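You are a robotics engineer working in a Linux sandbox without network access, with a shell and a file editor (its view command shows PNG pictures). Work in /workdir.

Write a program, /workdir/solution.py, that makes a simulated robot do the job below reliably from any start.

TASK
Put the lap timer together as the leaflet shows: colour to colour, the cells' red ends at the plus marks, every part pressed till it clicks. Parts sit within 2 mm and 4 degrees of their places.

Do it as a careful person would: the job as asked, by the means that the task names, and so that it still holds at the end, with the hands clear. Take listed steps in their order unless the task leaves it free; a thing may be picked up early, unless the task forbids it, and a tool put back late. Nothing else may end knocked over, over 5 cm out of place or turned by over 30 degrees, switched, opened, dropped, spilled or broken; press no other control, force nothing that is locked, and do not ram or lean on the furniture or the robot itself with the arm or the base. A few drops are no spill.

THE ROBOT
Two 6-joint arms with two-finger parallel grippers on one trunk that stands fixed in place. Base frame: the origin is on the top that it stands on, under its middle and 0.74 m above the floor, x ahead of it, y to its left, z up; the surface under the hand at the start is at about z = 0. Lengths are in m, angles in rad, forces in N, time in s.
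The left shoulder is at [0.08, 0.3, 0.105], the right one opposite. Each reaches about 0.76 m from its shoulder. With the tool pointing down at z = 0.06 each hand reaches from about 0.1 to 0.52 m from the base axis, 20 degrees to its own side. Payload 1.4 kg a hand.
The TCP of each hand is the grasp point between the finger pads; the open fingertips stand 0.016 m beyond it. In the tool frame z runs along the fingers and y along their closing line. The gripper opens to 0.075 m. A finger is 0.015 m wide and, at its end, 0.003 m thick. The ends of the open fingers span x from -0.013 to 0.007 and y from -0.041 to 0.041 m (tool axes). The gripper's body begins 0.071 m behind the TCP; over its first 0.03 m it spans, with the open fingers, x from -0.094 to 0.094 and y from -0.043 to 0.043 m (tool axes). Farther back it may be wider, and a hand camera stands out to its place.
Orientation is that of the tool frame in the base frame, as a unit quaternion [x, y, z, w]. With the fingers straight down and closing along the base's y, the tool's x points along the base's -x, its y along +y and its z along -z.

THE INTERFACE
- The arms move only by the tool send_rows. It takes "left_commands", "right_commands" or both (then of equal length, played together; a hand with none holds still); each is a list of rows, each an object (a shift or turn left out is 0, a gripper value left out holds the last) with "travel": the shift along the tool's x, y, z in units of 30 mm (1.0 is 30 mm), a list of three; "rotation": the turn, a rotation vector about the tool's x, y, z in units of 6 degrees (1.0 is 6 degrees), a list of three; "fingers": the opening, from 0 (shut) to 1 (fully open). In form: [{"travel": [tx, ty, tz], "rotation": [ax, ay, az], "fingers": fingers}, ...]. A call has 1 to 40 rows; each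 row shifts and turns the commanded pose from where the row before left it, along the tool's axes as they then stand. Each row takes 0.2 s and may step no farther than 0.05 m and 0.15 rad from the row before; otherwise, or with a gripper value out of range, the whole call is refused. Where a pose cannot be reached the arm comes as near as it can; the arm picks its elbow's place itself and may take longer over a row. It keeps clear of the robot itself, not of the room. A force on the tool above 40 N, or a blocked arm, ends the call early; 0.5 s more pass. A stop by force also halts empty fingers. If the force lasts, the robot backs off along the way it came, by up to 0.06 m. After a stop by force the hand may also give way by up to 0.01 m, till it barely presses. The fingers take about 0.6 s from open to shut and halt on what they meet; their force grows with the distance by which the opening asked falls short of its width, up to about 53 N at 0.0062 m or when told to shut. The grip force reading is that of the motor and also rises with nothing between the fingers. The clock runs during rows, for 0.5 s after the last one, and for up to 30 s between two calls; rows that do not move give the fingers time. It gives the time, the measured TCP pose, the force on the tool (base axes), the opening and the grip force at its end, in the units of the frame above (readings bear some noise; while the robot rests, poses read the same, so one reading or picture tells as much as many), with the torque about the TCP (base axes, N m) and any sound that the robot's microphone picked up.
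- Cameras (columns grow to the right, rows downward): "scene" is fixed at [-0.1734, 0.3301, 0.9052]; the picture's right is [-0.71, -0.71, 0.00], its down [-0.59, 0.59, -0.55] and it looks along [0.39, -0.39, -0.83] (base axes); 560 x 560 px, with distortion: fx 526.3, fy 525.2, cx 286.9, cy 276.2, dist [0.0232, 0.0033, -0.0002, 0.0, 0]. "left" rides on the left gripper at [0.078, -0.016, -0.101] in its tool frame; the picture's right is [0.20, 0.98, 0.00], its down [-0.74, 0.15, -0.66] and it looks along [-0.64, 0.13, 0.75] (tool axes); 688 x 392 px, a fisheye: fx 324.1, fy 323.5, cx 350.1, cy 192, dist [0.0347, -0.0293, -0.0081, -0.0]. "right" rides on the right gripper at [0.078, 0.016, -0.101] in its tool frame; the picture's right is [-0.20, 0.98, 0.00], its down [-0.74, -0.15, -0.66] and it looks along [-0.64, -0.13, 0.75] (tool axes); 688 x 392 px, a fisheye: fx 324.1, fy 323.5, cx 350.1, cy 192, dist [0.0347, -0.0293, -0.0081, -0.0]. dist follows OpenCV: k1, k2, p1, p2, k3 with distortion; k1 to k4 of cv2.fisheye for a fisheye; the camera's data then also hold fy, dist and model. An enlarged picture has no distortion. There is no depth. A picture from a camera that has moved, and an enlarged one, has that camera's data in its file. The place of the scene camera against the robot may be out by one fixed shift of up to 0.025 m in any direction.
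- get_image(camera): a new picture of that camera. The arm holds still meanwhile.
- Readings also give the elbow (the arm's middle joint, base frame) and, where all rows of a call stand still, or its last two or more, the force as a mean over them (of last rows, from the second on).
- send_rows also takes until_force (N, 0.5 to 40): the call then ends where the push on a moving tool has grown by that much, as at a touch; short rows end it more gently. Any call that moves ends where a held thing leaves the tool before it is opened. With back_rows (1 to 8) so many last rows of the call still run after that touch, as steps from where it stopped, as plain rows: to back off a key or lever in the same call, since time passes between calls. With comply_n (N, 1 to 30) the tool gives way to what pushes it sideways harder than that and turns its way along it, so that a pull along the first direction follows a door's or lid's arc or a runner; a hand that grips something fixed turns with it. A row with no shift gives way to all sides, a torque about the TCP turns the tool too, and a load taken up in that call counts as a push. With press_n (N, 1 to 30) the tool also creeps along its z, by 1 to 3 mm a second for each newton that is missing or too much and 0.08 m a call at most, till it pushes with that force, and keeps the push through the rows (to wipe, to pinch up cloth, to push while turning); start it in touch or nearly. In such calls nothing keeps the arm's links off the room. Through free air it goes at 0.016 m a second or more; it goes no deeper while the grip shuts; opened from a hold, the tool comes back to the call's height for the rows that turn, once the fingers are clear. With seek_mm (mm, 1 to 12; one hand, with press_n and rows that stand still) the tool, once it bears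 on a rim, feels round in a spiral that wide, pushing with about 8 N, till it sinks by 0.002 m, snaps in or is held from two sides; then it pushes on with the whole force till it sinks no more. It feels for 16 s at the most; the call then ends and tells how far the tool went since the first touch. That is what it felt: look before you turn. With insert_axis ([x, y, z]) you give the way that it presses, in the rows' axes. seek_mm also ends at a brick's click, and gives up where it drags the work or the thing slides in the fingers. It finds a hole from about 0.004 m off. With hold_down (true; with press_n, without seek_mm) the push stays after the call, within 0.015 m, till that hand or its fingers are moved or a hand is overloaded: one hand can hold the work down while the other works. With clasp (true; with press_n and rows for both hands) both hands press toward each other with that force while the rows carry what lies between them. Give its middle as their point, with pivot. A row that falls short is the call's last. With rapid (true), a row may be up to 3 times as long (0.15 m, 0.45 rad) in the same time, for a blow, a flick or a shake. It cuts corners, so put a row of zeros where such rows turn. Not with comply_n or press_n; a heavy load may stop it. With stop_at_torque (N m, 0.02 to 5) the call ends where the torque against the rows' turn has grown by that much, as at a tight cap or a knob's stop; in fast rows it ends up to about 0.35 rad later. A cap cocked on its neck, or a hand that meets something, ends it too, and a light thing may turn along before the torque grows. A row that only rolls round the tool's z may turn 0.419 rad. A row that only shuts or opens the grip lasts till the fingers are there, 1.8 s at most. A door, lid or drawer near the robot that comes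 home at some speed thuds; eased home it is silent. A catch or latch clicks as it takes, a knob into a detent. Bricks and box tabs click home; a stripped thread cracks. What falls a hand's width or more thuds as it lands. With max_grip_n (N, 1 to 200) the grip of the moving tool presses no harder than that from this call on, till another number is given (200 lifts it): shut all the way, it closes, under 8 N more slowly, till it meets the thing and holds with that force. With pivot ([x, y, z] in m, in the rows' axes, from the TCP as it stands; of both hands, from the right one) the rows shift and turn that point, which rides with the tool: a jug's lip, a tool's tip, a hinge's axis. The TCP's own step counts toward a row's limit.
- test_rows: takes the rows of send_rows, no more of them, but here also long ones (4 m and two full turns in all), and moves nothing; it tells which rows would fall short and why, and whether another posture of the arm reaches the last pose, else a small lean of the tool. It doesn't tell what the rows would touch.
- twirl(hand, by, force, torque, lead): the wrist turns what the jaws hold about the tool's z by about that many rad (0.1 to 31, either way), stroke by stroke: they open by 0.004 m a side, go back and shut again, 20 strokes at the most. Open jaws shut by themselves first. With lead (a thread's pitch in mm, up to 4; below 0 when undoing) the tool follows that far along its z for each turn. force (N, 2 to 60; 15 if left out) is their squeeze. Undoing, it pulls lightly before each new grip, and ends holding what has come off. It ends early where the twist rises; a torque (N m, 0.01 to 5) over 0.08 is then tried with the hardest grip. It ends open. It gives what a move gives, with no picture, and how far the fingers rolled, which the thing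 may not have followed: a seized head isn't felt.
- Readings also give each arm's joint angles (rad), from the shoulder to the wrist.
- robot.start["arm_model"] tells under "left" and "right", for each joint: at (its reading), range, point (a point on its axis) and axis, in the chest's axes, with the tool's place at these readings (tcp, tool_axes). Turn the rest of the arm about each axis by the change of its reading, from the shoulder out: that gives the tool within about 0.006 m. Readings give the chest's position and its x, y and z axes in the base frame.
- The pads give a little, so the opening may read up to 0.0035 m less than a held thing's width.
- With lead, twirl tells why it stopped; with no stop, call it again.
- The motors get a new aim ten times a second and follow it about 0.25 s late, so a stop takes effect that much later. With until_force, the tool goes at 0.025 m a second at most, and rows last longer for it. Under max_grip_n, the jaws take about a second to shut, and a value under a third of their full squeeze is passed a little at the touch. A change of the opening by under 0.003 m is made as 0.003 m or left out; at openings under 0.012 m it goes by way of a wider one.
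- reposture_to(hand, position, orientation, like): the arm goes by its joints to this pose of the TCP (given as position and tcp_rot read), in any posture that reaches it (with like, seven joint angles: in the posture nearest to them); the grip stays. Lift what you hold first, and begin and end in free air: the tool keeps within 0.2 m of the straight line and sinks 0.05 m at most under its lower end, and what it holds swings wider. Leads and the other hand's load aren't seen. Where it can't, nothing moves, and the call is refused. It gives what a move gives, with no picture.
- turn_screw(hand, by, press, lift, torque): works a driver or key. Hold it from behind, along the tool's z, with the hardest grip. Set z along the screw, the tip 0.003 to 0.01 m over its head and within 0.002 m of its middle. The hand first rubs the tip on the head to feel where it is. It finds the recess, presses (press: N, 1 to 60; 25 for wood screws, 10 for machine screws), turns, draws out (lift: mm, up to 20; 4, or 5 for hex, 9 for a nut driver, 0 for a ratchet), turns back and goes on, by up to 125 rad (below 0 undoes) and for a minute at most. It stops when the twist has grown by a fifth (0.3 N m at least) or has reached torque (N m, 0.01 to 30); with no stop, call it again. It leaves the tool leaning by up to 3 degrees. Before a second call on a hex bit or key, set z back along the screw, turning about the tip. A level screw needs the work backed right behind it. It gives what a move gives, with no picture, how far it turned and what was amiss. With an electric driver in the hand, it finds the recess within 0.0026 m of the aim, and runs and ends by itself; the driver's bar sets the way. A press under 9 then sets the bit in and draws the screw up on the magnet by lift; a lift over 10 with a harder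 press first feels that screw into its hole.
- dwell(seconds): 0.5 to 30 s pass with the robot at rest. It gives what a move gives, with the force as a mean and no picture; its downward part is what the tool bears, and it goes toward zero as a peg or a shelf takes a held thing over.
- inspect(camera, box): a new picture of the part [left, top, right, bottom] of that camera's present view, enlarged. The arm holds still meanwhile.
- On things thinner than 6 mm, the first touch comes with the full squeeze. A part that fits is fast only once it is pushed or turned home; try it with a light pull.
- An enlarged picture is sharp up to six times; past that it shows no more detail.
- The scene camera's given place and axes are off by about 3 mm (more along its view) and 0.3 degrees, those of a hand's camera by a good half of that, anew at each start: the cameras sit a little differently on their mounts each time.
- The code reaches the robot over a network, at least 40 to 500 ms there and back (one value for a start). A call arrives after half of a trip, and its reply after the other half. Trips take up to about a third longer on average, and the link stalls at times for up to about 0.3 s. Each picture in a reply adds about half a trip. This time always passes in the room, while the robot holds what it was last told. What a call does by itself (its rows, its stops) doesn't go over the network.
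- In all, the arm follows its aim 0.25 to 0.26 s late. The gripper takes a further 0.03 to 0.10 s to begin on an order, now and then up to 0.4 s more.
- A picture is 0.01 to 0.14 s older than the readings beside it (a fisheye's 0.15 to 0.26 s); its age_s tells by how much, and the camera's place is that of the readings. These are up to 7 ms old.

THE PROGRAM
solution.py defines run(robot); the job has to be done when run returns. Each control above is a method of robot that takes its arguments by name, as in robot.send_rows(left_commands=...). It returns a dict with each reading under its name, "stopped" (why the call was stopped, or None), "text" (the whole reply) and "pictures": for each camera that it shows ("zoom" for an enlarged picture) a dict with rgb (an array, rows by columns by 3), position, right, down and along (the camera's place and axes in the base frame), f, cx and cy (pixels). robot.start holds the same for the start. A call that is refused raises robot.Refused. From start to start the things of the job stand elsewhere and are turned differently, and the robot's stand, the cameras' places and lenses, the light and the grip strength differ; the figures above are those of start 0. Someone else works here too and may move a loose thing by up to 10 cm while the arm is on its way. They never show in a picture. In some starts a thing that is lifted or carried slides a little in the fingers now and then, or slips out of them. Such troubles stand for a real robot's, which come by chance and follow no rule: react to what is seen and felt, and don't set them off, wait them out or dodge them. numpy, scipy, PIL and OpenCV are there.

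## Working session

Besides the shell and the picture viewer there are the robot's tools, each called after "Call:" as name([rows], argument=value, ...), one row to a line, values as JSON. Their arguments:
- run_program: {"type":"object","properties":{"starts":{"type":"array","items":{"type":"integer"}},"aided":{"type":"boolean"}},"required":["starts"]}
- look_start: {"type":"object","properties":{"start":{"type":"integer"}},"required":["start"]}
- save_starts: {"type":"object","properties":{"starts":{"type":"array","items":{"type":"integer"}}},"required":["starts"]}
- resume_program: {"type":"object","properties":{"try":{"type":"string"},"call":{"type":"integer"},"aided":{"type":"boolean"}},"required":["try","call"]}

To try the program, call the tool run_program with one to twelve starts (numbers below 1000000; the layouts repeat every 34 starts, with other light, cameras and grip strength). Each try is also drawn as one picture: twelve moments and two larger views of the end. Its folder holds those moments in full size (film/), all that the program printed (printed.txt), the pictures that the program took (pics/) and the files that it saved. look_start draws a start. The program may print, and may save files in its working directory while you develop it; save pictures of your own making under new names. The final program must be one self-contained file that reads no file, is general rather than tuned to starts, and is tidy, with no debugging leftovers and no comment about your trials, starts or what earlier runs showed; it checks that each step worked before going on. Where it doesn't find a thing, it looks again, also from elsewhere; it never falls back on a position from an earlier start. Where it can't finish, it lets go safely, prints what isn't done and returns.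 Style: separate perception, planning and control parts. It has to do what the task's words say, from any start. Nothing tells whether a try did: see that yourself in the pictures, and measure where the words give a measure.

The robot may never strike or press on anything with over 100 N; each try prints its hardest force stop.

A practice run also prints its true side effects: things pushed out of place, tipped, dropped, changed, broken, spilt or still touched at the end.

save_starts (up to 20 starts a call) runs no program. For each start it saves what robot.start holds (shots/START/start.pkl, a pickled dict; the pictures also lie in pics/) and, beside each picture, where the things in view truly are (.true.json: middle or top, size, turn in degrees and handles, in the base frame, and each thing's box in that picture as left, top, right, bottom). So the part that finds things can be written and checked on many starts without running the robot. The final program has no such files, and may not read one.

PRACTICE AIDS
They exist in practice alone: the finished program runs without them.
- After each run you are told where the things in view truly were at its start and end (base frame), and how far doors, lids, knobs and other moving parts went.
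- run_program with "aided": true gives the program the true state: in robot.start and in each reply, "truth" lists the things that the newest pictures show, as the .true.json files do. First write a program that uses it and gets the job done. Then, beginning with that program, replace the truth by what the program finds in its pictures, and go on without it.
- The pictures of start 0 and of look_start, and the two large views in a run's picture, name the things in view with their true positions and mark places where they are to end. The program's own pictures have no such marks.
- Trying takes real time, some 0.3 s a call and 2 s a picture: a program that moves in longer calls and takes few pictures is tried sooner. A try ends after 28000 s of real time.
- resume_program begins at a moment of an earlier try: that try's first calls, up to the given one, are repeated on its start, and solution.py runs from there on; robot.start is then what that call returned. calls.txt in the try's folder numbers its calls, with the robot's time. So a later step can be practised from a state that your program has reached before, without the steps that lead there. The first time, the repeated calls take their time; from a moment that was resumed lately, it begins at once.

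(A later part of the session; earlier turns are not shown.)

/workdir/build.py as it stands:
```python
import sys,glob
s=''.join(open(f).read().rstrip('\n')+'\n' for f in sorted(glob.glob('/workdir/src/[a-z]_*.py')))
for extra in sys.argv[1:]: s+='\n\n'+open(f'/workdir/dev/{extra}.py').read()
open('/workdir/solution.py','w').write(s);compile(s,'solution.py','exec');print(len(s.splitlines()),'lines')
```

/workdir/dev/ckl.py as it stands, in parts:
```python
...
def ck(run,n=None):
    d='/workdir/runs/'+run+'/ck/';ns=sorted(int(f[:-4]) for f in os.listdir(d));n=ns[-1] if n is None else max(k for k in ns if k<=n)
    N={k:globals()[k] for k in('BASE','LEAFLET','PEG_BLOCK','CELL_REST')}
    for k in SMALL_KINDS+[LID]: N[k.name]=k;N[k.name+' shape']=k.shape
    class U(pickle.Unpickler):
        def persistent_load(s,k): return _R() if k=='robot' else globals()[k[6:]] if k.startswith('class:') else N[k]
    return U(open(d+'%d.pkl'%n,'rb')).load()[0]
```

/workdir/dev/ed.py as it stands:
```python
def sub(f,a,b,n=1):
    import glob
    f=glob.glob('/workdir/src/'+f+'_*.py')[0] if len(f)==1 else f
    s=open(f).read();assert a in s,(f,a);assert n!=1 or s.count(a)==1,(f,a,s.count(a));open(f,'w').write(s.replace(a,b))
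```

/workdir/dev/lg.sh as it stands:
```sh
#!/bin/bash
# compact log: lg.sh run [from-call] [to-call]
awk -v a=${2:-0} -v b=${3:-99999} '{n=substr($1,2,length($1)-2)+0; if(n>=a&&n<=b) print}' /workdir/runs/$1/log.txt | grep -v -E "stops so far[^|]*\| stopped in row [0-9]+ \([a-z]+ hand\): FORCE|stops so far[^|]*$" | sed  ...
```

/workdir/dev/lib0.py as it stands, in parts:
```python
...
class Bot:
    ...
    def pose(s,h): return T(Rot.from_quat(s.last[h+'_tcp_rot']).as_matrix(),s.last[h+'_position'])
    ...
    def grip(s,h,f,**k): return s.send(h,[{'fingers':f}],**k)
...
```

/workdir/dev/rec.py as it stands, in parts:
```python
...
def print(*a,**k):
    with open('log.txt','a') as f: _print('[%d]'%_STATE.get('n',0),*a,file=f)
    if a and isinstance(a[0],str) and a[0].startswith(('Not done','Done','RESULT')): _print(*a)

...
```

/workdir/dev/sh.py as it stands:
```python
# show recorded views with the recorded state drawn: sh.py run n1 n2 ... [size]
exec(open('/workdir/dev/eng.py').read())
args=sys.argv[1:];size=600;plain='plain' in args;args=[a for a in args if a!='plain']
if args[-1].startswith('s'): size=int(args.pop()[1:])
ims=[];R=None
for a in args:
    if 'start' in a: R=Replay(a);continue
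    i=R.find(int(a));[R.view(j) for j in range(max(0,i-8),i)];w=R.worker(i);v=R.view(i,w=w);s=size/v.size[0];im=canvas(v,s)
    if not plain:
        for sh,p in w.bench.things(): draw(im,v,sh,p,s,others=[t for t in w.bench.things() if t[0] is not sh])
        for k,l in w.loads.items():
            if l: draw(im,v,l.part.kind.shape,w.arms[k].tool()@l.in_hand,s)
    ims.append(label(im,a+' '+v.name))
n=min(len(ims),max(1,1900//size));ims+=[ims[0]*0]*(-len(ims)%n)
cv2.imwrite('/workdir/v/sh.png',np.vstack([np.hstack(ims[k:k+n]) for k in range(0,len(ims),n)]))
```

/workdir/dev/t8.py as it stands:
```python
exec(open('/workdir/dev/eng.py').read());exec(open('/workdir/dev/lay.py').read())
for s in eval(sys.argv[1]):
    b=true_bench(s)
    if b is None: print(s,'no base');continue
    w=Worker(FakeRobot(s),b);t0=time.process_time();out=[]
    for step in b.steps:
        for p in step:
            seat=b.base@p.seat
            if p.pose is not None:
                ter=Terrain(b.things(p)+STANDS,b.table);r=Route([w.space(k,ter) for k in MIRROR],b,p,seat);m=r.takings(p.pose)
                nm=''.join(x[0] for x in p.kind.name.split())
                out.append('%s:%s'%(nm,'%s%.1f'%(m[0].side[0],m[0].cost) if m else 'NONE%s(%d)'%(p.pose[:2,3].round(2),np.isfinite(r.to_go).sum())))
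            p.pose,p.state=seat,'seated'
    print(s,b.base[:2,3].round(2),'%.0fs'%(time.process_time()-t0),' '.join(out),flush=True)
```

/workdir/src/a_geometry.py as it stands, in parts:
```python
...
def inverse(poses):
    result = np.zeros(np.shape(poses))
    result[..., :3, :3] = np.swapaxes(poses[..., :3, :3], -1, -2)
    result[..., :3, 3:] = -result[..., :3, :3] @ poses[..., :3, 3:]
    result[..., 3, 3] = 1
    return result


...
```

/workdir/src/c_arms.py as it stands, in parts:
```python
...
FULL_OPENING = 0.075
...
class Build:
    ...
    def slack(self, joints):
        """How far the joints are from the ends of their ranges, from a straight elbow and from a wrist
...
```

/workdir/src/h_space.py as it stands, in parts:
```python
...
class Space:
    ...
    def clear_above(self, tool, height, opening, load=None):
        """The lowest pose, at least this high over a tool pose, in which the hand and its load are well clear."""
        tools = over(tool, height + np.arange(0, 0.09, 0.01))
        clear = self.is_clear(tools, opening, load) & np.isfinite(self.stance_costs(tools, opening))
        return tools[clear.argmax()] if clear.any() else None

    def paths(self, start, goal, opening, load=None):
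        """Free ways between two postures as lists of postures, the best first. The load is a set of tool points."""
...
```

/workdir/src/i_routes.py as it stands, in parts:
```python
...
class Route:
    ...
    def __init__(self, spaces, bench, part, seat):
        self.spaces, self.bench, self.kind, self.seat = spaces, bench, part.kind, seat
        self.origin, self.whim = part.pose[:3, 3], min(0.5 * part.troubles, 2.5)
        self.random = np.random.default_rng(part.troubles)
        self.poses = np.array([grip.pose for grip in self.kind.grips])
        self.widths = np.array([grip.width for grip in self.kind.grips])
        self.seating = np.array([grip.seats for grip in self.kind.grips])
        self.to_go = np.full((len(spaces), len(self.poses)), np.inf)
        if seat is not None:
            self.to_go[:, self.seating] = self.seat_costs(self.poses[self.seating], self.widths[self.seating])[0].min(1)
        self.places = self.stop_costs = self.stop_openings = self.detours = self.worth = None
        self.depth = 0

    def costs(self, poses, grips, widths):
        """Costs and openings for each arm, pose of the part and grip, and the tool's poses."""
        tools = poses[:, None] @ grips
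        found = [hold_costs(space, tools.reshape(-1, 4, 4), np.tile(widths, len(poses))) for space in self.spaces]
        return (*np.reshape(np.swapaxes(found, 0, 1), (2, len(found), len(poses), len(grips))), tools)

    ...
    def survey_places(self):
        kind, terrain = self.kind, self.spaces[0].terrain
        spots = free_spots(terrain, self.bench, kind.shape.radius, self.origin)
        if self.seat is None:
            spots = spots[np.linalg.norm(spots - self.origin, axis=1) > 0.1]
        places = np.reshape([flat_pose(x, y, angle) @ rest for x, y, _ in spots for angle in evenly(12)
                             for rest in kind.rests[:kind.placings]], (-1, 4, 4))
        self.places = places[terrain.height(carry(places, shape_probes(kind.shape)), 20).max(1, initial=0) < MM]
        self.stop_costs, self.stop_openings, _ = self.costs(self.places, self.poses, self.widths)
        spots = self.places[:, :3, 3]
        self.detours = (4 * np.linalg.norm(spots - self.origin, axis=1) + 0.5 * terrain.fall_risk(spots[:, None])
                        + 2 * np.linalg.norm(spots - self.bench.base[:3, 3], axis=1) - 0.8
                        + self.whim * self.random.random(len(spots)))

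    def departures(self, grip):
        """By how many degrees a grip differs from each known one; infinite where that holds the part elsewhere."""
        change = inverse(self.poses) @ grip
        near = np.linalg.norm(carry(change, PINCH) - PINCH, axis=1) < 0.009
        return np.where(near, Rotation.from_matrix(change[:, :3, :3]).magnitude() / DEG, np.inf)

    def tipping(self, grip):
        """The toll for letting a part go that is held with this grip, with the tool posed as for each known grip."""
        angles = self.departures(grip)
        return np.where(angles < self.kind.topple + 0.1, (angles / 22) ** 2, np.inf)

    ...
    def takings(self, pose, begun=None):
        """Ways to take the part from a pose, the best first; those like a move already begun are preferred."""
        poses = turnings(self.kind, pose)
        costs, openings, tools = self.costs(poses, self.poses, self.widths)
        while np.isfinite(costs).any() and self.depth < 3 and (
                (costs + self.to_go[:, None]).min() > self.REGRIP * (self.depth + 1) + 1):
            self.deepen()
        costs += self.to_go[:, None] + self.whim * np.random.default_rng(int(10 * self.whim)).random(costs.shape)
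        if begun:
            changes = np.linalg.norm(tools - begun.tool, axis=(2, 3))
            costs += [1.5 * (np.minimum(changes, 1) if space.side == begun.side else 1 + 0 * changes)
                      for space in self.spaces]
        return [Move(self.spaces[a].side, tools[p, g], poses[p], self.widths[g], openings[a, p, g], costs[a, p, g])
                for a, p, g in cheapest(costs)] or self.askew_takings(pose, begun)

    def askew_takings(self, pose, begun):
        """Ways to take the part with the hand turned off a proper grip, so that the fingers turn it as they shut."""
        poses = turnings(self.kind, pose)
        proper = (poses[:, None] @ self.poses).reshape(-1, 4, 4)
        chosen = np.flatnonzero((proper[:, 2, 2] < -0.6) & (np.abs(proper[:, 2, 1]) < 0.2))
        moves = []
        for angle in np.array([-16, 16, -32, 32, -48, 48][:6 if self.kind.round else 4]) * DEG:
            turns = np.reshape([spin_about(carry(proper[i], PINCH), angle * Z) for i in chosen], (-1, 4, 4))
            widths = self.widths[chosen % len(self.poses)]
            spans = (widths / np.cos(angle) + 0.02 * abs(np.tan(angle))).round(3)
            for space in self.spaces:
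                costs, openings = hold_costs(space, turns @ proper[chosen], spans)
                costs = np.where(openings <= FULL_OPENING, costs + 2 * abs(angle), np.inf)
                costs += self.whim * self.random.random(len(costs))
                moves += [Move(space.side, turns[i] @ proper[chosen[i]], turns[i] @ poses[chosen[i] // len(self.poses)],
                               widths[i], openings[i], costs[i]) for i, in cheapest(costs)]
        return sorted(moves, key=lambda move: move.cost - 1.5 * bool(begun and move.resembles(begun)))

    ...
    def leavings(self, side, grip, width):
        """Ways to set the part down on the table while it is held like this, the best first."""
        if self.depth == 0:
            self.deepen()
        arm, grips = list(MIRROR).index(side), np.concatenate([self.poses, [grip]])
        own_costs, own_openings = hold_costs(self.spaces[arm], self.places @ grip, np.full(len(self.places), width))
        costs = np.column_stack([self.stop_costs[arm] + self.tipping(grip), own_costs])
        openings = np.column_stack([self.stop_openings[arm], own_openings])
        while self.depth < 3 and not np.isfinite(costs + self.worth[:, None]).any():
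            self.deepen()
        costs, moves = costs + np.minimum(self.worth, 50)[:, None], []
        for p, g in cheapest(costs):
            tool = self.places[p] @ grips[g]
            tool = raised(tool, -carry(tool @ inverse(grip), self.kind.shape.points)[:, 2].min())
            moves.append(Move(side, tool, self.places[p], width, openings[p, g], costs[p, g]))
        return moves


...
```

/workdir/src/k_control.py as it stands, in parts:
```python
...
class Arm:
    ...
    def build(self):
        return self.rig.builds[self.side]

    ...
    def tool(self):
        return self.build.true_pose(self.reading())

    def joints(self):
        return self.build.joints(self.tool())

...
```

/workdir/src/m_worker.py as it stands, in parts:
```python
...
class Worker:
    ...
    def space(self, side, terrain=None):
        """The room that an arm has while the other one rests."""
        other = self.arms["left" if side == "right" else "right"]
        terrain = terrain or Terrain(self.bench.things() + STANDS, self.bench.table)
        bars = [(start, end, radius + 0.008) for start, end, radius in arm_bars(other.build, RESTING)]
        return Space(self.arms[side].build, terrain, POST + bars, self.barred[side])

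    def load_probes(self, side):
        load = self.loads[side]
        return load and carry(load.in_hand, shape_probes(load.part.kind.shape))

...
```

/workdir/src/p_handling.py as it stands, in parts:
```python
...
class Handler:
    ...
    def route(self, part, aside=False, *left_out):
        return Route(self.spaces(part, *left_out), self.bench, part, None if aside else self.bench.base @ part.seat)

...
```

```bash
cd /workdir; W=170 dev/lg.sh 022_start1 110 305 | grep -v "send_rows\|test_rows\|== "
```

```text
[112] examine red receiver [898, 902, 896, 615, 599, 600, 897] q0.89 f0.94 [-1.8 0.8 -0.9 1.1 0.1 0.1]
[112] take red receiver left cost 4.7 tool [0.208 0.337 0.019] [0.484 0.002 -0.875] w 0.034 0.048
[120] sank False [0.2 -0.5 -0.9 -0.3 0.1 -0.2] width 0.033
[122] in hand 921 921 q0.88 f0.97 [-0.8 -0.4 0.4 0.1 -0.1 0.4]
[125] set down left cost 4.2 tool [0.176 0.442 0.022] [-0.643 0. -0.766] up [0. 0. 1.]
[132] examine red receiver [779, 744, 583, 606, 576, 778, 602] q0.89 f0.92 [-5.6 2.8 -1.7 0.5 -0.6 0.3]
[132] take red receiver left cost 0.0 tool [0.173 0.443 0.028] [0.005 -0.013 -1.] w 0.034 0.048
[140] sank False [-0.1 1.2 -0. -0.3 -0.1 -0.3] width 0.033
[142] in hand 739 732 q0.87 f0.91 [-0.6 0.6 1.4 0.5 0.3 0.7]
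[145] Trouble: the left arm was stopped: stopped in row 7 (left hand): the held thing left the tool
[150] found [('red receiver', [159.0, 244.0, 11.0])] lost []
[153] examine red receiver [992, 997, 984, 623, 793, 786, 986] q0.95 f0.94 [1.7 0.5 -1.8 0.1 0.6 -0.4]
[153] take red receiver left cost 8.0 tool [0.172 0.248 0.021] [-0.012 0.001 -1.] w 0.034 0.048
[161] sank False [-1.1 1.8 1.1 0.1 0.2 -0.] width 0.033
[163] in hand 889 889 q0.92 f0.92 [-0.2 -0.5 1.2 0.4 -0.5 0.4]
[166] set down left cost 7.8 tool [0.126 0.02 0.023] [0.01 0.004 -1.] up [1. 0. 0.]
[173] examine red receiver [849, 849, 849, 566, 856, 93, -16] q0.92 f0.92 [0.1 -0.4 -0.6 1.1 1.1 0.2]
[173] take red receiver left cost 4.9 tool [0.122 0.026 0.02] [-0.623 -0.007 -0.782] w 0.034 0.048
[181] sank False [-1. 0. 0.5 -0. 0.1 -0.1] width 0.033
[183] in hand 457 385 q0.74 f0.79 [-0.7 0.6 0.5 0.1 -1.6 -0.5]
[186] set down left cost 4.4 tool [0.033 0.12 0.023] [0.5 0. -0.866] up [0. 0. 1.]
[189] Trouble: the red receiver has been taken up again and again
[193] examine red receiver [599, 599, 463, 464, 424, 422, 599] q0.85 f0.84 [-0.1 -2.1 -1.3 -0.1 -0.2 -0.4]
[193] take red receiver left cost 0.4 tool [0.035 0.118 0.026] [0.345 0.002 -0.939] w 0.034 0.048
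[201] sank False [1.2 -0.8 0.4 -0.2 -0. -0.2] width 0.033
[203] in hand 600 600 q0.84 f0.85 [-0.7 0.5 -0.5 -0.1 -0.3 0.1]
[206] seat red receiver left cost 0.1 tool [0.283 0.149 0.042] [0.35 0.003 -0.937] w 0.034 0.048
[207] in hand 588 588 q0.84 f0.88 [-0.5 -0.2 -1.4 0.5 -0.4 0.2]
[208] timer 0.72 452 [0.4 0.7 0.2 0. 0.1 0.1] [0.14 0.09 0.34 0.35 0.31 0.08]
[208] off by [-1.4 -3.2 1.5 -0.6 0.4 -0.6]
[210] timer 0.71 454 [0.5 1. 0.3 0.1 0.1 0.1] [0.13 0.09 0.33 0.35 0.32 0.08]
[210] off by [-0.3 -1.1 0.8 0. -0. -0.]
[214] above [0.7 -0.2 7.8 -0.1 0.1 -0.]
[215] touch [0.2 0.1 4.6 -0.1 0.1 -0.2] False
[217] seek [-3.3 -2.1 0.9 1.2 -1.7 -1.6] False
[218] press 10 [-1.9 -1. 1.9 1.6 -2.7 -1.5] False
[219] press 16 [-2. -1. 2.1 1.8 -3.1 -1.5] False
[220] press 22 [-1.9 -0.9 1.9 1.5 -3. -1.5] False
[227] timer 0.67 822 [1.8 0.3 -0.7 -0. -0. 0.2] [0.07 0.12 0.32 0.26 0.17 0.06]
[231] prod touch [0.1 -0.9 -1.1 -0.2 -0.1 -0.2] False
[232] press 10 [-0.1 0.1 -1.9 -0.3 0.1 -0.3] True
[237] examine blue receiver [822, 822, 829, 815, 818, 828, 975] q0.94 f0.93 [21.6 -7.9 -0.4 -2.3 -2. 179.7]
[240] examine blue receiver [881, 881, 884, 592, 198, 881, 141] q0.95 f0.91 [0.8 -0.2 -0.9 -0.8 -0.6 -0.6]
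[240] take blue receiver left cost 4.9 tool [0.38 0.327 0.02] [-0.651 -0.004 -0.759] w 0.034 0.048
[248] sank False [-0.3 -0.1 0. -0.5 -0.1 -0.2] width 0.033
[250] in hand 558 558 q0.77 f0.87 [-0.4 0.3 0.6 -0.2 0.9 -0.]
[253] set down left cost 4.1 tool [0.21 0.333 0.022] [0.5 0. -0.866] up [0. 0. 1.]
[260] examine blue receiver [749, 742, 609, 611, 749, 386, 610] q0.88 f0.90 [1.3 -1.1 -0.7 -1. -0.6 -1.]
[260] take blue receiver left cost 0.1 tool [0.211 0.338 0.028] [-0.018 0.01 -1.] w 0.034 0.048
[268] sank False [-0.2 -0.1 -0.3 -0. -0.1 -0.1] width 0.033
[270] in hand 760 760 q0.82 f0.91 [0.2 0.6 1. 0.2 -0.4 0.2]
[273] seat blue receiver left cost 0.0 tool [0.284 0.005 0.044] [0.007 0.005 -1.] w 0.034 0.048
[274] in hand 687 687 q0.77 f0.91 [0.1 -0.3 -0.5 0.5 0.3 0.1]
[275] timer 0.69 644 [0.1 -0.2 -0.1 -0.4 -0. -0.] [0.08 0.12 0.35 0.27 0.17 0.07]
[275] off by [-1.2 -0.6 0.4 0.6 0.6 -0.3]
[279] above [0.2 0.3 8.6 0.1 -0.1 -0.]
[280] touch [-0.4 1.3 5.6 0.1 -0.1 -0.] False
[282] seek [-1.6 1.2 4.9 0.4 -0.5 -1.] False
[282] Trouble: the blue receiver did not go into its seat
[288] seat blue receiver left cost 0.0 tool [0.284 0.005 0.043] [0.001 0.013 -1.] w 0.034 0.048
[289] in hand 674 674 q0.75 f0.91 [-0. -0.1 -0.4 0.1 0.1 0.2]
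[290] timer 0.67 633 [-0. -0.4 -0.2 -0.5 0.1 0.] [0.09 0.12 0.35 0.27 0.18 0.08]
[290] off by [-2.1 0.3 0.7 0.5 0.2 0.1]
[294] above [0.5 -0.9 8. -0.2 -0.1 0.1]
[295] touch [0.1 0.2 1.4 -0. -0. 0.1] False
[296] press 10 [-0.2 -0.4 0.2 -0.2 -0. 0.1] True
[302] examine green receiver [1119, 1120, 1126, 1125, 814, 814, 155] q0.99 f0.94 [0.3 -0.7 -0.4 -0.3 0.3 0.4]
[302] take green receiver left cost 7.0 tool [0.42 0.418 0.021] [-0.017 0.002 -1.] w 0.034 0.048
```

```bash
cd /workdir; cat > /tmp/e4.py <<'EOF'
exec(open('/workdir/dev/ed.py').read())
sub('i', '''        self.origin, self.whim = part.pose[:3, 3], min(0.5 * part.troubles, 2.5)
        self.random = np.random.default_rng(part.troubles)
''', '''        self.origin, self.attempts = part.pose[:3, 3], part.troubles + max(part.takings - 3, 0)
        self.whim = min(0.5 * self.attempts, 2.5)
''')
sub('i', '''    def costs(self, poses, grips, widths):''', '''    def chance(self, shape):
        return self.whim * np.random.default_rng(self.attempts).random(shape)

    def costs(self, poses, grips, widths):''')
sub('i', '''                        + self.whim * self.random.random(len(spots)))''', '''                        + self.chance(len(spots)))''')
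sub('i', '''self.whim * np.random.default_rng(int(10 * self.whim)).random(costs.shape)''', '''self.chance(costs.shape)''')
sub('i', '''                costs = np.where(openings <= FULL_OPENING, costs + 2 * abs(angle), np.inf)
                costs += self.whim * self.random.random(len(costs))
''', '''                costs = np.where(openings <= FULL_OPENING, costs + 2 * abs(angle) + self.chance(len(costs)), np.inf)
''')
sub('i', '''    def tipping(self, grip):
        """The toll for letting a part go that is held with this grip, with the tool posed as for each known grip."""
        angles = self.departures(grip)
        return np.where(angles < self.kind.topple + 0.1, (angles / 22) ** 2, np.inf)''', '''    def tipping(self, grip, leniency=1.0):
        """The toll for letting a part go that is held with this grip, with the tool posed as for each known grip."""
        angles = self.departures(grip)
        return np.where(angles < leniency * self.kind.topple + 0.1, (angles / 22) ** 2, np.inf)''')
sub('i', '''self.stop_costs[arm] + self.tipping(grip), own_costs''', '''self.stop_costs[arm] + self.tipping(grip, 1.3), own_costs''')
EOF
python /tmp/e4.py; python build.py x_common xj; cat dev/opts.py; cat dev/xj.py; timeout 200 python dev/t8.py "[11,20]"; cat dev/ckl.py
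```

```text
2591 lines
STOP=lambda job,part: job.worker.link.readings['time_s']>2300
_adv=Job.advance
def _advance(self,part):
    checkpoint(self,self.worker.link.robot);_STATE['tag']=part.kind.name+' '+part.state
    print('==',part.kind.name,part.state,'t %.0f cpu %.0f'%(self.worker.link.readings['time_s'],_time.process_time()))
    if STOP(self,part): raise KeyboardInterrupt
    return _adv(self,part)
Job.advance=_advance
_take_in=Survey.take_in
def _ti(self,view,*k):
    a=set(self.bench.missing());r=_take_in(self,view,*k);b=set(self.bench.missing())
    if a!=b: print('   found',[(p.kind.name,(carry(p.pose,p.kind.shape.middle)*1e3).round().tolist()) for p in a-b],'lost',[p.kind.name for p in b-a])
    return r
Survey.take_in=_ti
STOP=lambda job,part: False
RESUME=None;PATCH=lambda job:None
if _os.path.exists('/workdir/dev/opts.py'): exec(open('/workdir/dev/opts.py').read())
def run(robot):
    import traceback
    try:
        if RESUME: job=restore(RESUME,robot);PATCH(job)
        else:
            save_start(robot);job=Job(robot);job.survey.begin()
        try: job.assemble()
        except Trouble as t: print('RESULT gave up',t)
        job.leave()
    except KeyboardInterrupt: pass
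    except Exception: print('RESULT crash',traceback.format_exc()[-1500:])
    print('RESULT',[p.kind.name for p in job.bench.parts if p.state!='seated'],'troubles',sum(p.troubles for p in job.bench.parts),'cpu %.0f'%_time.process_time())
11 [ 0.25 -0.12] 16s rr:r4.8 yr:l4.7 gr:l7.5 br:l3.9 c:r3.4 p:r6.9 l:r2.5 ra:r6.7 ya:r3.7 ga:r4.3 ba:r2.1 k:r0.0
20 [0.3  0.03] 15s rr:l6.4 yr:l4.3 gr:l6.9 br:l4.6 c:l0.2 c:r2.2 p:r7.5 l:r2.5 ra:l6.4 ya:l6.4 ga:l4.2 ba:l4.0 k:r0.1
# load a checkpoint offline: job=ck(run,n)
exec(open('/workdir/dev/eng.py').read())
exec(open('/workdir/src/z_job.py').read())
class _R: pass
def ck(run,n=None):
    d='/workdir/runs/'+run+'/ck/';ns=sorted(int(f[:-4]) for f in os.listdir(d));n=ns[-1] if n is None else max(k for k in ns if k<=n)
    N={k:globals()[k] for k in('BASE','LEAFLET','PEG_BLOCK','CELL_REST')}
    for k in SMALL_KINDS+[LID]: N[k.name]=k;N[k.name+' shape']=k.shape
    class U(pickle.Unpickler):
        def persistent_load(s,k): return _R() if k=='robot' else globals()[k[6:]] if k.startswith('class:') else N[k]
    return U(open(d+'%d.pkl'%n,'rb')).load()[0]
```

```bash
cd /workdir; echo "STOP=lambda job,part: job.worker.link.readings['time_s']>2400" > dev/opts.py
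```

```text
(no output)
```

Call:
run_program(starts=[6,10,13,16])

```text
start 6: the program ran to its end; ended at 1089 s after 580 calls; force stops 0; side effects: none; picture: runs/023_start6/film.png
truly, at the start (base frame, m): red receiver middle [0.458, 0.247, 0.011], turned -90.0 degrees; yellow receiver middle [0.436, 0.011, 0.011], turned 76.0 degrees; green receiver middle [0.544, 0.356, 0.011], turned 97.0 degrees; blue receiver middle [0.281, 0.308, 0.011], turned 68.0 degrees; purple cell middle [0.09, -0.16, 0.009], turned -43.0 degrees; purple cell middle [0.291, -0.144, 0.013], turned -74.0 degrees; processor module middle [0.176, -0.04, 0.014], turned -120.0 degrees; grey timer lid middle [0.401, -0.326, 0.024], turned -167.0 degrees; red stub aerial middle [0.246, 0.258, 0.008], turned -162.0 degrees; yellow stub aerial middle [0.416, 0.148, 0.016], turned -18.0 degrees; green stub aerial middle [0.35, 0.434, 0.008], turned 96.0 degrees; blue stub aerial middle [0.185, 0.354, 0.008], turned 14.0 degrees; orange menu knob middle [0.373, -0.189, 0.008], turned -166.0 degrees; peg block middle [0.38, 0.262, 0.011], turned -83.0 degrees; cell rest middle [0.267, -0.151, 0.004], turned -74.0 degrees; leaflet middle [0.609, 0.07, 0.133], turned -90.0 degrees
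truly, at the end (base frame, m): red receiver middle [0.334, 0.102, 0.037], turned -90.0 degrees; yellow receiver middle [0.334, 0.054, 0.037], turned -90.0 degrees; green receiver middle [0.334, 0.006, 0.037], turned -90.0 degrees; blue receiver middle [0.334, -0.042, 0.037], turned -89.0 degrees; processor module middle [0.266, 0.03, 0.036], turned -90.0 degrees; grey timer lid middle [0.3, 0.03, 0.037], turned -90.0 degrees; red stub aerial middle [0.246, 0.258, 0.008], turned -162.0 degrees; yellow stub aerial middle [0.461, 0.192, 0.008], turned 12.0 degrees; green stub aerial middle [0.35, 0.434, 0.008], turned 96.0 degrees; blue stub aerial middle [0.342, -0.042, 0.08], turned 116.0 degrees; orange menu knob middle [0.373, -0.189, 0.008], turned -166.0 degrees; peg block middle [0.38, 0.262, 0.011], turned -83.0 degrees; cell rest middle [0.266, -0.151, 0.004], turned -74.0 degrees; timer base middle [0.3, 0.03, 0.016], turned -90.0 degrees
RESULT gave up the hand can't be brought there
RESULT ['red aerial', 'yellow aerial', 'green aerial', 'knob'] troubles 15 cpu 215

start 10: the program ran to its end; ended at 1674 s after 882 calls; force stops 0; side effects: none; picture: runs/023_start10/film.png
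truly, at the start (base frame, m): red receiver middle [0.333, 0.191, 0.011], turned -9.0 degrees; yellow receiver middle [0.099, -0.003, 0.011], turned 87.0 degrees; green receiver middle [0.386, -0.124, 0.011], turned -107.0 degrees; blue receiver middle [0.397, -0.038, 0.011], turned 144.0 degrees; purple cell middle [0.287, -0.458, 0.009], turned 119.0 degrees; purple cell middle [0.39, -0.291, 0.009], turned 96.0 degrees; processor module middle [0.35, -0.568, 0.014], turned -76.0 degrees; grey timer lid middle [0.505, -0.482, 0.024], turned 177.0 degrees; red stub aerial middle [0.372, 0.076, 0.015], turned -62.0 degrees; yellow stub aerial middle [0.275, 0.042, 0.008], turned 90.0 degrees; green stub aerial middle [0.151, -0.137, 0.008], turned 110.0 degrees; blue stub aerial middle [0.432, 0.073, 0.008], turned -33.0 degrees; timer base middle [0.25, -0.22, 0.016], turned -90.0 degrees; leaflet middle [0.563, -0.135, 0.133], turned -91.0 degrees; cell rest middle [0.207, -0.41, 0.004], turned -90.0 degrees; peg block middle [0.33, 0.035, 0.011], turned -90.0 degrees
truly, at the end (base frame, m): red receiver middle [0.284, -0.148, 0.037], turned -91.0 degrees; yellow receiver middle [0.284, -0.196, 0.037], turned -90.0 degrees; green receiver middle [0.284, -0.244, 0.038], turned -90.0 degrees; blue receiver middle [0.284, -0.292, 0.037], turned -90.0 degrees; grey timer lid middle [0.25, -0.22, 0.037], turned -90.0 degrees; red stub aerial middle [0.292, -0.148, 0.08], turned 170.0 degrees; yellow stub aerial middle [0.292, -0.196, 0.08], turned 34.0 degrees; green stub aerial middle [0.292, -0.244, 0.081], turned -60.0 degrees; blue stub aerial middle [0.292, -0.292, 0.08], turned -135.0 degrees; orange menu knob middle [0.21, -0.22, 0.054], turned -2.0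 degrees; timer base middle [0.25, -0.22, 0.016], turned -90.0 degrees; cell rest middle [0.207, -0.41, 0.004], turned -90.0 degrees; peg block middle [0.33, 0.035, 0.011], turned -90.0 degrees; leaflet middle [0.563, -0.135, 0.133], turned -91.0 degrees; blue tape gun middle [0.169, 0.634, 0.029], turned 10.0 degrees
RESULT [] troubles 0 cpu 320

start 13: the program ran to its end; ended at 1786 s after 888 calls; force stops 0; side effects: none; picture: runs/023_start13/film.png
truly, at the start (base frame, m): red receiver middle [0.248, 0.296, 0.011], turned 36.0 degrees; yellow receiver middle [0.271, 0.474, 0.011], turned -14.0 degrees; green receiver middle [0.299, 0.538, 0.011], turned 4.0 degrees; blue receiver middle [0.434, 0.195, 0.011], turned -17.0 degrees; purple cell middle [0.097, -0.042, 0.009], turned 83.0 degrees; purple cell middle [0.301, -0.144, 0.011], turned -111.0 degrees; processor module middle [0.171, -0.155, 0.014], turned 54.0 degrees; grey timer lid middle [0.481, -0.157, 0.024], turned 2.0 degrees; red stub aerial middle [0.152, 0.447, 0.008], turned 89.0 degrees; yellow stub aerial middle [0.472, 0.384, 0.008], turned 156.0 degrees; green stub aerial middle [0.213, 0.459, 0.008], turned 3.0 degrees; blue stub aerial middle [0.477, 0.126, 0.008], turned -81.0 degrees; orange menu knob middle [0.252, -0.25, 0.008], turned -71.0 degrees; peg block middle [0.42, 0.367, 0.011], turned -68.0 degrees; timer base middle [0.3, 0.13, 0.016], turned -90.0 degrees; leaflet middle [0.607, 0.189, 0.133], turned -91.0 degrees
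truly, at the end (base frame, m): red receiver middle [0.334, 0.202, 0.037], turned -90.0 degrees; yellow receiver middle [0.334, 0.154, 0.037], turned -90.0 degrees; green receiver middle [0.334, 0.106, 0.037], turned -90.0 degrees; blue receiver middle [0.334, 0.058, 0.037], turned -90.0 degrees; purple cell middle [0.266, 0.192, 0.027], turned -89.0 degrees; processor module middle [0.266, 0.13, 0.036], turned -90.0 degrees; grey timer lid middle [0.518, -0.256, 0.024], turned 150.0 degrees; red stub aerial middle [0.152, 0.447, 0.008], turned 89.0 degrees; yellow stub aerial middle [0.472, 0.384, 0.008], turned 156.0 degrees; green stub aerial middle [0.213, 0.459, 0.008], turned 3.0 degrees; blue stub aerial middle [0.477, 0.126, 0.008], turned -81.0 degrees; orange menu knob middle [0.252, -0.25, 0.008], turned -71.0 degrees; timer base middle [0.3, 0.13, 0.016], turned -90.0 degrees; peg block middle [0.42, 0.367, 0.011], turned -68.0 degrees; cell rest middle [0.302, -0.073, 0.004], turned -105.0 degrees; leaflet middle [0.607, 0.189, 0.133], turned -91.0 degrees
RESULT gave up the timer can't be made out where it stood
RESULT ['lid', 'red aerial', 'yellow aerial', 'green aerial', 'blue aerial', 'knob'] troubles 16 cpu 314

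start 16: the program ran to its end; ended at 1488 s after 856 calls; force stops 0; side effects: none; picture: runs/023_start16/film.png
truly, at the start (base frame, m): yellow receiver middle [0.446, 0.523, 0.011], turned 158.0 degrees; green receiver middle [0.159, 0.426, 0.011], turned -94.0 degrees; blue receiver middle [0.437, 0.098, 0.011], turned 19.0 degrees; purple cell middle [0.362, -0.146, 0.009], turned 75.0 degrees; purple cell middle [0.32, -0.041, 0.009], turned -80.0 degrees; processor module middle [0.283, -0.243, 0.014], turned -4.0 degrees; grey timer lid middle [0.535, -0.19, 0.024], turned -103.0 degrees; red stub aerial middle [0.22, 0.466, 0.008], turned 42.0 degrees; yellow stub aerial middle [0.212, 0.349, 0.008], turned 46.0 degrees; green stub aerial middle [0.418, 0.179, 0.008], turned -17.0 degrees; blue stub aerial middle [0.503, 0.509, 0.008], turned 80.0 degrees; orange menu knob middle [0.378, -0.018, 0.008], turned 102.0 degrees; peg block middle [0.38, 0.385, 0.011], turned -90.0 degrees; cell rest middle [0.257, -0.06, 0.004], turned -90.0 degrees; timer base middle [0.3, 0.13, 0.016], turned -90.0 degrees
truly, at the end (base frame, m): yellow receiver middle [0.334, 0.154, 0.037], turned -90.0 degrees; green receiver middle [0.334, 0.106, 0.038], turned -90.0 degrees; blue receiver middle [0.334, 0.058, 0.037], turned -90.0 degrees; grey timer lid middle [0.3, 0.13, 0.037], turned -90.0 degrees; red stub aerial middle [0.342, 0.202, 0.08], turned -146.0 degrees; yellow stub aerial middle [0.342, 0.154, 0.08], turned -150.0 degrees; green stub aerial middle [0.342, 0.106, 0.081], turned 90.0 degrees; blue stub aerial middle [0.342, 0.058, 0.08], turned -60.0 degrees; orange menu knob middle [0.26, 0.13, 0.054], turned 127.0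 degrees; peg block middle [0.38, 0.385, 0.011], turned -90.0 degrees; timer base middle [0.3, 0.13, 0.016], turned -90.0 degrees; cell rest middle [0.257, -0.06, 0.004], turned -90.0 degrees; leaflet middle [0.613, 0.219, 0.133], turned -93.0 degrees
RESULT [] troubles 2 cpu 289
```

```bash
cd /workdir; W=170 dev/lg.sh 023_start6 | grep -v "send_rows\|test_rows" | grep -A200 "seat lid" | head -90; echo ------; grep Trouble runs/023_start6/log.txt runs/023_start16/log.txt | cut -c1-200
```

```text
[423] seat lid right cost 0.0 tool [0.301 0.028 0.064] [-0.173 0.005 -0.985] w 0.013 0.027
[424] in hand 16469 16469 q0.95 f0.97 [0.5 0.1 0.3 0. 0. 0.1]
[424] off by [0.9 -2.3 29.3 -0.3 -0.6 -0.2]
[425] off by [-0.5 -0.3 -0.7 -0.1 0.3 0.2]
[429] above [0.1 -0.6 22. 0.1 0.1 0.1]
[430] touch [0.4 -1.3 1.5 -0.4 0.2 0.] False
[431] press 10 [0. -1.1 1.4 -0.3 0.2 0.] False
[432] press 16 [-0.2 -1.4 -0.1 -0.2 -0.1 0.2] True
[434] == blue aerial loose t 813 cpu 169
[440] examine blue aerial [1075, 1082] q0.85 f0.96 [-6.8 4.6 -0.3 -0.1 0. 3.1]
[440] take blue aerial left cost 7.8 tool [0.203 0.357 0.017] [0.227 0. -0.974] w 0.014 0.028
[448] sank False [0.3 -0.1 0.9 -0. 0.1 0.4] width 0.0129
[450] in hand 917 917 q0.78 f0.96 [-0.2 -0.4 -0.1 0.2 0.2 -1.2]
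[450] == blue aerial held t 838 cpu 173
[453] set down left cost 7.5 tool [0.222 0.36 0.017] [0.209 -0.001 -0.978] up [0.999 0. 0.04]
[456] == blue aerial loose t 852 cpu 175
[461] examine blue aerial [1053, 1055, 1054, 1067, 927, -111, -306] q0.86 f0.96 [2.2 -1.6 -0.5 0.6 0.4 -0.9]
[461] take blue aerial left cost 4.9 tool [0.198 0.406 0.017] [0.529 -0. -0.848] w 0.018 0.032
[469] sank False [-0.1 0.2 -0.6 0.1 0. -0.] width 0.0165
[471] in hand 1027 1027 q0.84 f0.94 [0.5 -0.1 -0.2 0.2 0.6 -0.3]
[471] == blue aerial held t 880 cpu 180
[474] set down left cost 6.3 tool [0.296 0.286 0.065] [-0.826 0.007 -0.564] up [0. 0. 1.]
[477] == blue aerial loose t 898 cpu 182
[481] examine blue aerial [110, 454, 464, -316, -326, -293] q0.78 f0.95 [1.6 -6.1 -0.9 0.2 -0.1 -122.3]
[481] take blue aerial left cost 2.9 tool [0.3 0.278 0.066] [0.277 -0.003 -0.961] w 0.018 0.032
[489] sank False [0.2 0. 1.2 -0.1 -0.1 -0.1] width 0.0162
[491] in hand 509 509 q0.84 f0.80 [-0.4 -0.5 0.3 0.1 -0.3 0.]
[491] == blue aerial held t 920 cpu 185
[494] seat blue aerial left cost 2.6 tool [0.344 -0.038 0.114] [0.283 0.001 -0.959] w 0.018 0.032
[495] in hand 441 441 q0.68 f0.88 [-0.1 0.1 -0. -0.1 0. -0.]
[496] timer 0.87 299 [0.2 -0.6 1.1 0.2 0.1 0.2] [0.36 0.08 0.55 0.22 0.6 0.09]
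[496] off by [-0.9 0.1 -0.4 -0.1 -0. 0.]
[500] above [-0.3 0.3 13.1 0. 0. 0.1]
[501] touch [-0.6 0. 2.8 -0.3 0.1 0.1] False
[502] press 10 [-0.3 0.1 1.5 -0.8 0.3 0.] False
[503] press 16 [-1.6 -2. -0. -2.3 0.3 -0.1] True
[505] == yellow aerial loose t 940 cpu 187
[509] examine yellow aerial [990, 990, 988, -217, 986, -364, -267] q0.89 f0.97 [-1.2 0.4 2.2 1.1 1.1 -0.2]
[509] take yellow aerial left cost 6.2 tool [0.404 0.161 0.03] [0.049 -0. -0.999] w 0.014 0.028
[517] sank False [-0.6 -0.2 1.7 0. -0.1 -0.1] width 0.0129
[519] in hand 473 473 q0.67 f0.93 [-0.4 -1. -0.4 -0. 0.2 -0.4]
[519] == yellow aerial held t 964 cpu 192
[522] set down left cost 6.2 tool [0.459 0.179 0.018] [-0.217 0.003 -0.976] up [0.999 0. 0.04]
[525] == yellow aerial loose t 980 cpu 193
[529] examine yellow aerial [701, 704, 701, 347, 103, -201, -374] q0.84 f0.91 [-2.7 1.7 -1.1 0.5 0. 0.2]
[529] take yellow aerial left cost 3.5 tool [0.457 0.233 0.019] [-0.671 -0. -0.741] w 0.018 0.032
[537] sank False [-0. -0.6 0.1 0.1 -0.3 0.2] width 0.0162
[539] in hand 235 163 q0.59 f0.91 [10.7 -0.4 14.5 -0. 14.7 -0.]
[539] == yellow aerial held t 1004 cpu 199
[543] set down left cost 2.6 tool [0.46 0.209 0.069] [0.505 0.003 -0.863] up [0. 0. 1.]
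[546] == yellow aerial loose t 1024 cpu 200
[550] examine yellow aerial [-347, -155, 1213, 1213, -42, -171, -151] q0.93 f0.96 [-1.6 26. 5.8 87.6 3.8 3.7]
[553] examine yellow aerial [1199, 1199, 1197, 1196, -122, -150, -222] q0.94 f0.98 [-0.3 0.9 0.2 0.5 0. 0.2]
[553] take yellow aerial left cost 5.8 tool [0.46 0.21 0.017] [0.142 -0. -0.99] w 0.014 0.028
[561] sank False [0.7 1.2 -0.3 -0.4 -0. 0.3] width 0.0126
[563] in hand 572 572 q0.73 f0.90 [-1.1 -0.5 -0.9 0. 0.6 -0.3]
[563] == yellow aerial held t 1051 cpu 204
[563] Trouble: the hand can't be brought there
[564] == yellow aerial held t 1054 cpu 205
[564] Trouble: the hand can't be brought there
[565] == yellow aerial held t 1056 cpu 206
[565] Trouble: the hand can't be brought there
[566] == yellow aerial held t 1058 cpu 207
[566] Trouble: the hand can't be brought there
[567] == yellow aerial held t 1060 cpu 207
[567] Trouble: the hand can't be brought there
[568] == yellow aerial held t 1062 cpu 208
[568] Trouble: the hand can't be brought there
[569] == yellow aerial held t 1064 cpu 209
[569] Trouble: the hand can't be brought there
[570] == yellow aerial held t 1066 cpu 210
[570] Trouble: the hand can't be brought there
[571] == yellow aerial held t 1068 cpu 211
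[571] Trouble: the hand can't be brought there
[572] == yellow aerial held t 1070 cpu 212
[572] Trouble: the hand can't be brought there
[573] == yellow aerial held t 1072 cpu 212
[573] Trouble: the hand can't be brought there
[574] == yellow aerial held t 1074 cpu 213
[574] Trouble: the hand can't be brought there
[575] RESULT gave up the hand can't be brought there
[580] RESULT ['red aerial', 'yellow aerial', 'green aerial', 'knob'] troubles 15 cpu 215
------
runs/023_start6/log.txt:[193] Trouble: the left arm was stopped: stopped in row 7 (left hand): the held thing left the tool; the commanded pose is now the measured one
runs/023_start6/log.txt:[202] Trouble: the red receiver is not where it was seen
runs/023_start6/log.txt:[286] Trouble: the hand can't go down to the cell
runs/023_start6/log.txt:[563] Trouble: the hand can't be brought there
runs/023_start6/log.txt:[564] Trouble: the hand can't be brought there
runs/023_start6/log.txt:[565] Trouble: the hand can't be brought there
runs/023_start6/log.txt:[566] Trouble: the hand can't be brought there
runs/023_start6/log.txt:[567] Trouble: the hand can't be brought there
runs/023_start6/log.txt:[568] Trouble: the hand can't be brought there
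runs/023_start6/log.txt:[569] Trouble: the hand can't be brought there
runs/023_start6/log.txt:[570] Trouble: the hand can't be brought there
runs/023_start6/log.txt:[571] Trouble: the hand can't be brought there
runs/023_start6/log.txt:[572] Trouble: the hand can't be brought there
runs/023_start6/log.txt:[573] Trouble: the hand can't be brought there
runs/023_start6/log.txt:[574] Trouble: the hand can't be brought there
runs/023_start16/log.txt:[348] Trouble: the cell is not where it was seen
runs/023_start16/log.txt:[754] Trouble: the left arm was stopped: stopped in row 19 (left hand): the held thing left the tool; the commanded pose is now the measured one
```

```bash
cd /workdir; W=170 dev/lg.sh 023_start13 | grep -v "send_rows\|test_rows" | grep -A200 "== lid loose" | head -130; echo ------; grep Trouble runs/023_start13/log.txt | cut -c1-200
```

```text
[584] == lid loose t 1194 cpu 246
[590] examine lid [20057, 20056] q0.98 f0.99 [-1.9 0.9 -0.9 0.2 0.4 0.1]
[590] take lid right cost 3.8 tool [0.482 -0.158 0.051] [-0.171 -0.003 -0.985] w 0.013 0.027
[598] sank False [-0.3 -0. -0.1 0.2 0.1 0.] width 0.0135
[600] in hand 17030 17030 q0.94 f0.99 [-0.1 0.2 0.6 -0.1 -0.1 -0.]
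[600] == lid held t 1219 cpu 249
[603] set down right cost 3.7 tool [0.44 -0.19 0.051] [-0.17 0. -0.986] up [0. 0. 1.]
[606] == lid loose t 1233 cpu 250
[610] examine lid [20552, 20552] q0.98 f0.98 [0.6 1.6 -0.3 -0.2 0.1 0.2]
[610] take lid right cost 1.1 tool [0.441 -0.19 0.05] [-0.339 0.001 -0.941] w 0.013 0.027
[618] sank False [-0.5 1.1 0.3 -0.3 -0.2 0.5] width 0.0135
[620] in hand 16824 16824 q0.89 f0.96 [-0.7 -0.1 0.8 -0.1 -0.1 -0.3]
[620] == lid held t 1256 cpu 252
[624] timer 0.0 0 [0. 0. 0. 0. 0. 0.] 0
[634] Trouble: the timer can't be made out where it stood
[635] == lid held t 1286 cpu 255
[640] timer 0.1 16 [-0. 1.2 0. -0. -0. 0.1] [8. 2.58 4. 1. 1. 2.75]
[650] Trouble: the timer can't be made out where it stood
[651] == lid held t 1322 cpu 259
[656] timer 0.96 23 [0.8 2.5 0.2 -0. -0. -0.] [6.73 0.46 3.91 0.99 1. 0.5]
[665] Trouble: the timer can't be made out where it stood
[666] == lid held t 1356 cpu 264
[669] set down right cost 3.8 tool [0.439 -0.191 0.051] [-0.338 -0.004 -0.941] up [0. 0. 1.]
[672] == lid loose t 1371 cpu 265
[676] examine lid [20059, 20059] q0.98 f0.98 [-2.2 1.4 -0.2 -0.2 0.1 -0.4]
[676] take lid right cost 2.0 tool [0.436 -0.189 0.051] [-0.338 -0.003 -0.941] w 0.013 0.027
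[684] sank False [1.5 -0.1 0.6 0. 0. 0.3] width 0.0135
[686] in hand 17238 17192 q0.89 f0.97 [0.4 -0. 0.5 0. 0.2 -0.1]
[686] == lid held t 1389 cpu 266
[690] timer 0.0 0 [0. 0. 0. 0. 0. 0.] 0
[700] Trouble: the timer can't be made out where it stood
[701] == lid held t 1418 cpu 270
[706] timer 0.31 18 [-0. -0.9 -0. 0. 0. -0.] [7.92 1.76 3.99 1. 1. 2.07]
[716] Trouble: the timer can't be made out where it stood
[717] == lid held t 1453 cpu 274
[722] timer 0.0 0 [0. 2.4 0. -0. -0. 0.2] 0
[731] Trouble: the timer can't be made out where it stood
[732] == lid held t 1487 cpu 278
[736] set down right cost 3.9 tool [0.44 -0.19 0.051] [-0.342 0. -0.94] up [0. 0. 1.]
[739] == lid loose t 1501 cpu 279
[743] examine lid [20459, 20454] q0.96 f0.99 [-2.6 0.7 0.1 -0.5 0.4 -0.1]
[746] examine lid [19544, 19544] q0.98 f0.99 [0.9 -0.7 -1.5 0.3 -0.1 -0.2]
[746] take lid right cost 4.0 tool [0.439 -0.19 0.051] [-0.004 -0.005 -1.] w 0.013 0.027
[754] sank False [1. -0.4 0.7 0. 0. -0.1] width 0.0135
[756] in hand 15993 15993 q0.94 f0.99 [-0.4 -0.5 1.2 0.1 -0.1 -0.1]
[756] == lid held t 1524 cpu 282
[759] set down right cost 3.6 tool [0.441 -0.188 0.052] [0.002 0.001 -1.] up [0. 0. 1.]
[762] == lid loose t 1540 cpu 283
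[766] examine lid [19972, 19972] q0.98 f0.98 [-1.8 -1. 0.1 -0.2 0.1 -0.5]
[766] take lid right cost 2.4 tool [0.437 -0.192 0.051] [-0.338 -0.001 -0.941] w 0.013 0.027
[774] sank False [0.8 0. -0.3 -0. -0.4 -0.1] width 0.0135
[776] in hand 17102 17102 q0.89 f0.97 [-0.7 0.1 1. 0. 0.1 -0.1]
[776] == lid held t 1558 cpu 286
[780] timer 0.0 25 [0. 0. 0. -0. -0. 0.] [8. 7.48 4. 1. 1. 2.98]
[790] Trouble: the timer can't be made out where it stood
[791] == lid held t 1590 cpu 291
[796] timer 0.95 22 [1.1 3. 0.2 -0. -0. -0.] [5.97 0.52 3.86 0.99 1. 0.56]
[806] Trouble: the timer can't be made out where it stood
[807] == lid held t 1626 cpu 295
[812] timer 0.96 25 [1.2 2.9 0.3 -0. -0. -0.] [5.97 0.41 3.85 0.99 1. 0.44]
[822] Trouble: the timer can't be made out where it stood
[823] == lid held t 1662 cpu 301
[827] set down right cost 3.7 tool [0.44 -0.192 0.05] [-0.347 -0.005 -0.938] up [0. 0. 1.]
[830] == lid loose t 1680 cpu 302
[834] examine lid [20866, 20900] q0.95 f0.97 [-1.2 7.4 0.1 -0.2 0.1 -0.4]
[834] Trouble: the lid has been taken up again and again
[834] == lid loose t 1683 cpu 303
[837] examine lid [20342, 20342] q0.98 f0.98 [-0. 0.6 -0.5 -0. 0. 0.1]
[837] take lid right cost 3.6 tool [0.439 -0.184 0.051] [-0.339 0.002 -0.941] w 0.013 0.027
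[845] sank False [-0.1 -0.2 -0.5 -0. -0.1 0.2] width 0.0135
[847] in hand 16508 16508 q0.87 f0.96 [0.5 -0. 0.2 -0. -0. 0.1]
[847] == lid held t 1702 cpu 305
[851] timer 0.01 23 [0. 0. 0. -0. -0. 0.] [8. 7.17 4. 1. 1. 2.97]
[862] Trouble: the timer can't be made out where it stood
[863] == lid held t 1733 cpu 309
[868] timer 0.95 21 [0.5 2.8 0.1 -0. -0. 0.] [7.18 0.52 3.94 0.99 1. 0.56]
[878] Trouble: the timer can't be made out where it stood
[879] RESULT gave up the timer can't be made out where it stood
[883] set down right cost 3.2 tool [0.519 -0.259 0.05] [-0.341 -0.002 -0.94] up [0. 0. 1.]
[888] RESULT ['lid', 'red aerial', 'yellow aerial', 'green aerial', 'blue aerial', 'knob'] troubles 16 cpu 314
------
[274] Trouble: the yellow receiver is not where it was seen
[278] Trouble: the yellow receiver is not where it was seen
[345] Trouble: the yellow receiver can't be made out in the fingers
[397] Trouble: the left arm was stopped: stopped in row 11 (left hand): the held thing left the tool; the commanded pose is now the measured one
[634] Trouble: the timer can't be made out where it stood
[650] Trouble: the timer can't be made out where it stood
[665] Trouble: the timer can't be made out where it stood
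[700] Trouble: the timer can't be made out where it stood
[716] Trouble: the timer can't be made out where it stood
[731] Trouble: the timer can't be made out where it stood
[790] Trouble: the timer can't be made out where it stood
[806] Trouble: the timer can't be made out where it stood
[822] Trouble: the timer can't be made out where it stood
[834] Trouble: the lid has been taken up again and again
[862] Trouble: the timer can't be made out where it stood
[878] Trouble: the timer can't be made out where it stood
```

```bash
cd /workdir; python dev/sh.py 023_start6 529 539 550 023_start13 624 640 656 s600; cat > /tmp/d1.py <<'EOF'
exec(open('/workdir/dev/ckl.py').read())
job=ck('023_start6',563);h=job.handler;w=job.worker
load=w.loads['left'];route=h.route(load.part);grip=inverse(load.in_hand)
ms=route.leavings('left',grip,load.width)
print(len(ms),[ (m.tool[:3,3],round(m.cost,1)) for m in ms[:10]])
print(w.barred, job.bench.table)
arm=w.arms['left'];print(arm.tool(),arm.joints(),arm.build.slack(arm.joints()))
sp=w.space('left')
for m in ms[:10]:
    t=sp.clear_above(m.tool,0.025,m.width,w.load_probes('left'))
    print(None if t is None else t[:3,3], t is not None and len(list(itertools.islice(sp.paths(arm.joints(),arm.build.joints(t),load.width,w.load_probes('left')),3))))
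EOF
python /tmp/d1.py
```

```text
0 []
{'left': [], 'right': []} [[-0.06 -0.57]
 [ 0.72  0.63]]
[[-0.087  0.996 -0.014  0.459]
 [ 0.987  0.089  0.136  0.211]
 [ 0.137 -0.002 -0.991  0.05 ]
 [ 0.     0.     0.     1.   ]] [ 0.357  0.712  1.196  1.304  1.692 -1.122] 0.2064636190340745
```

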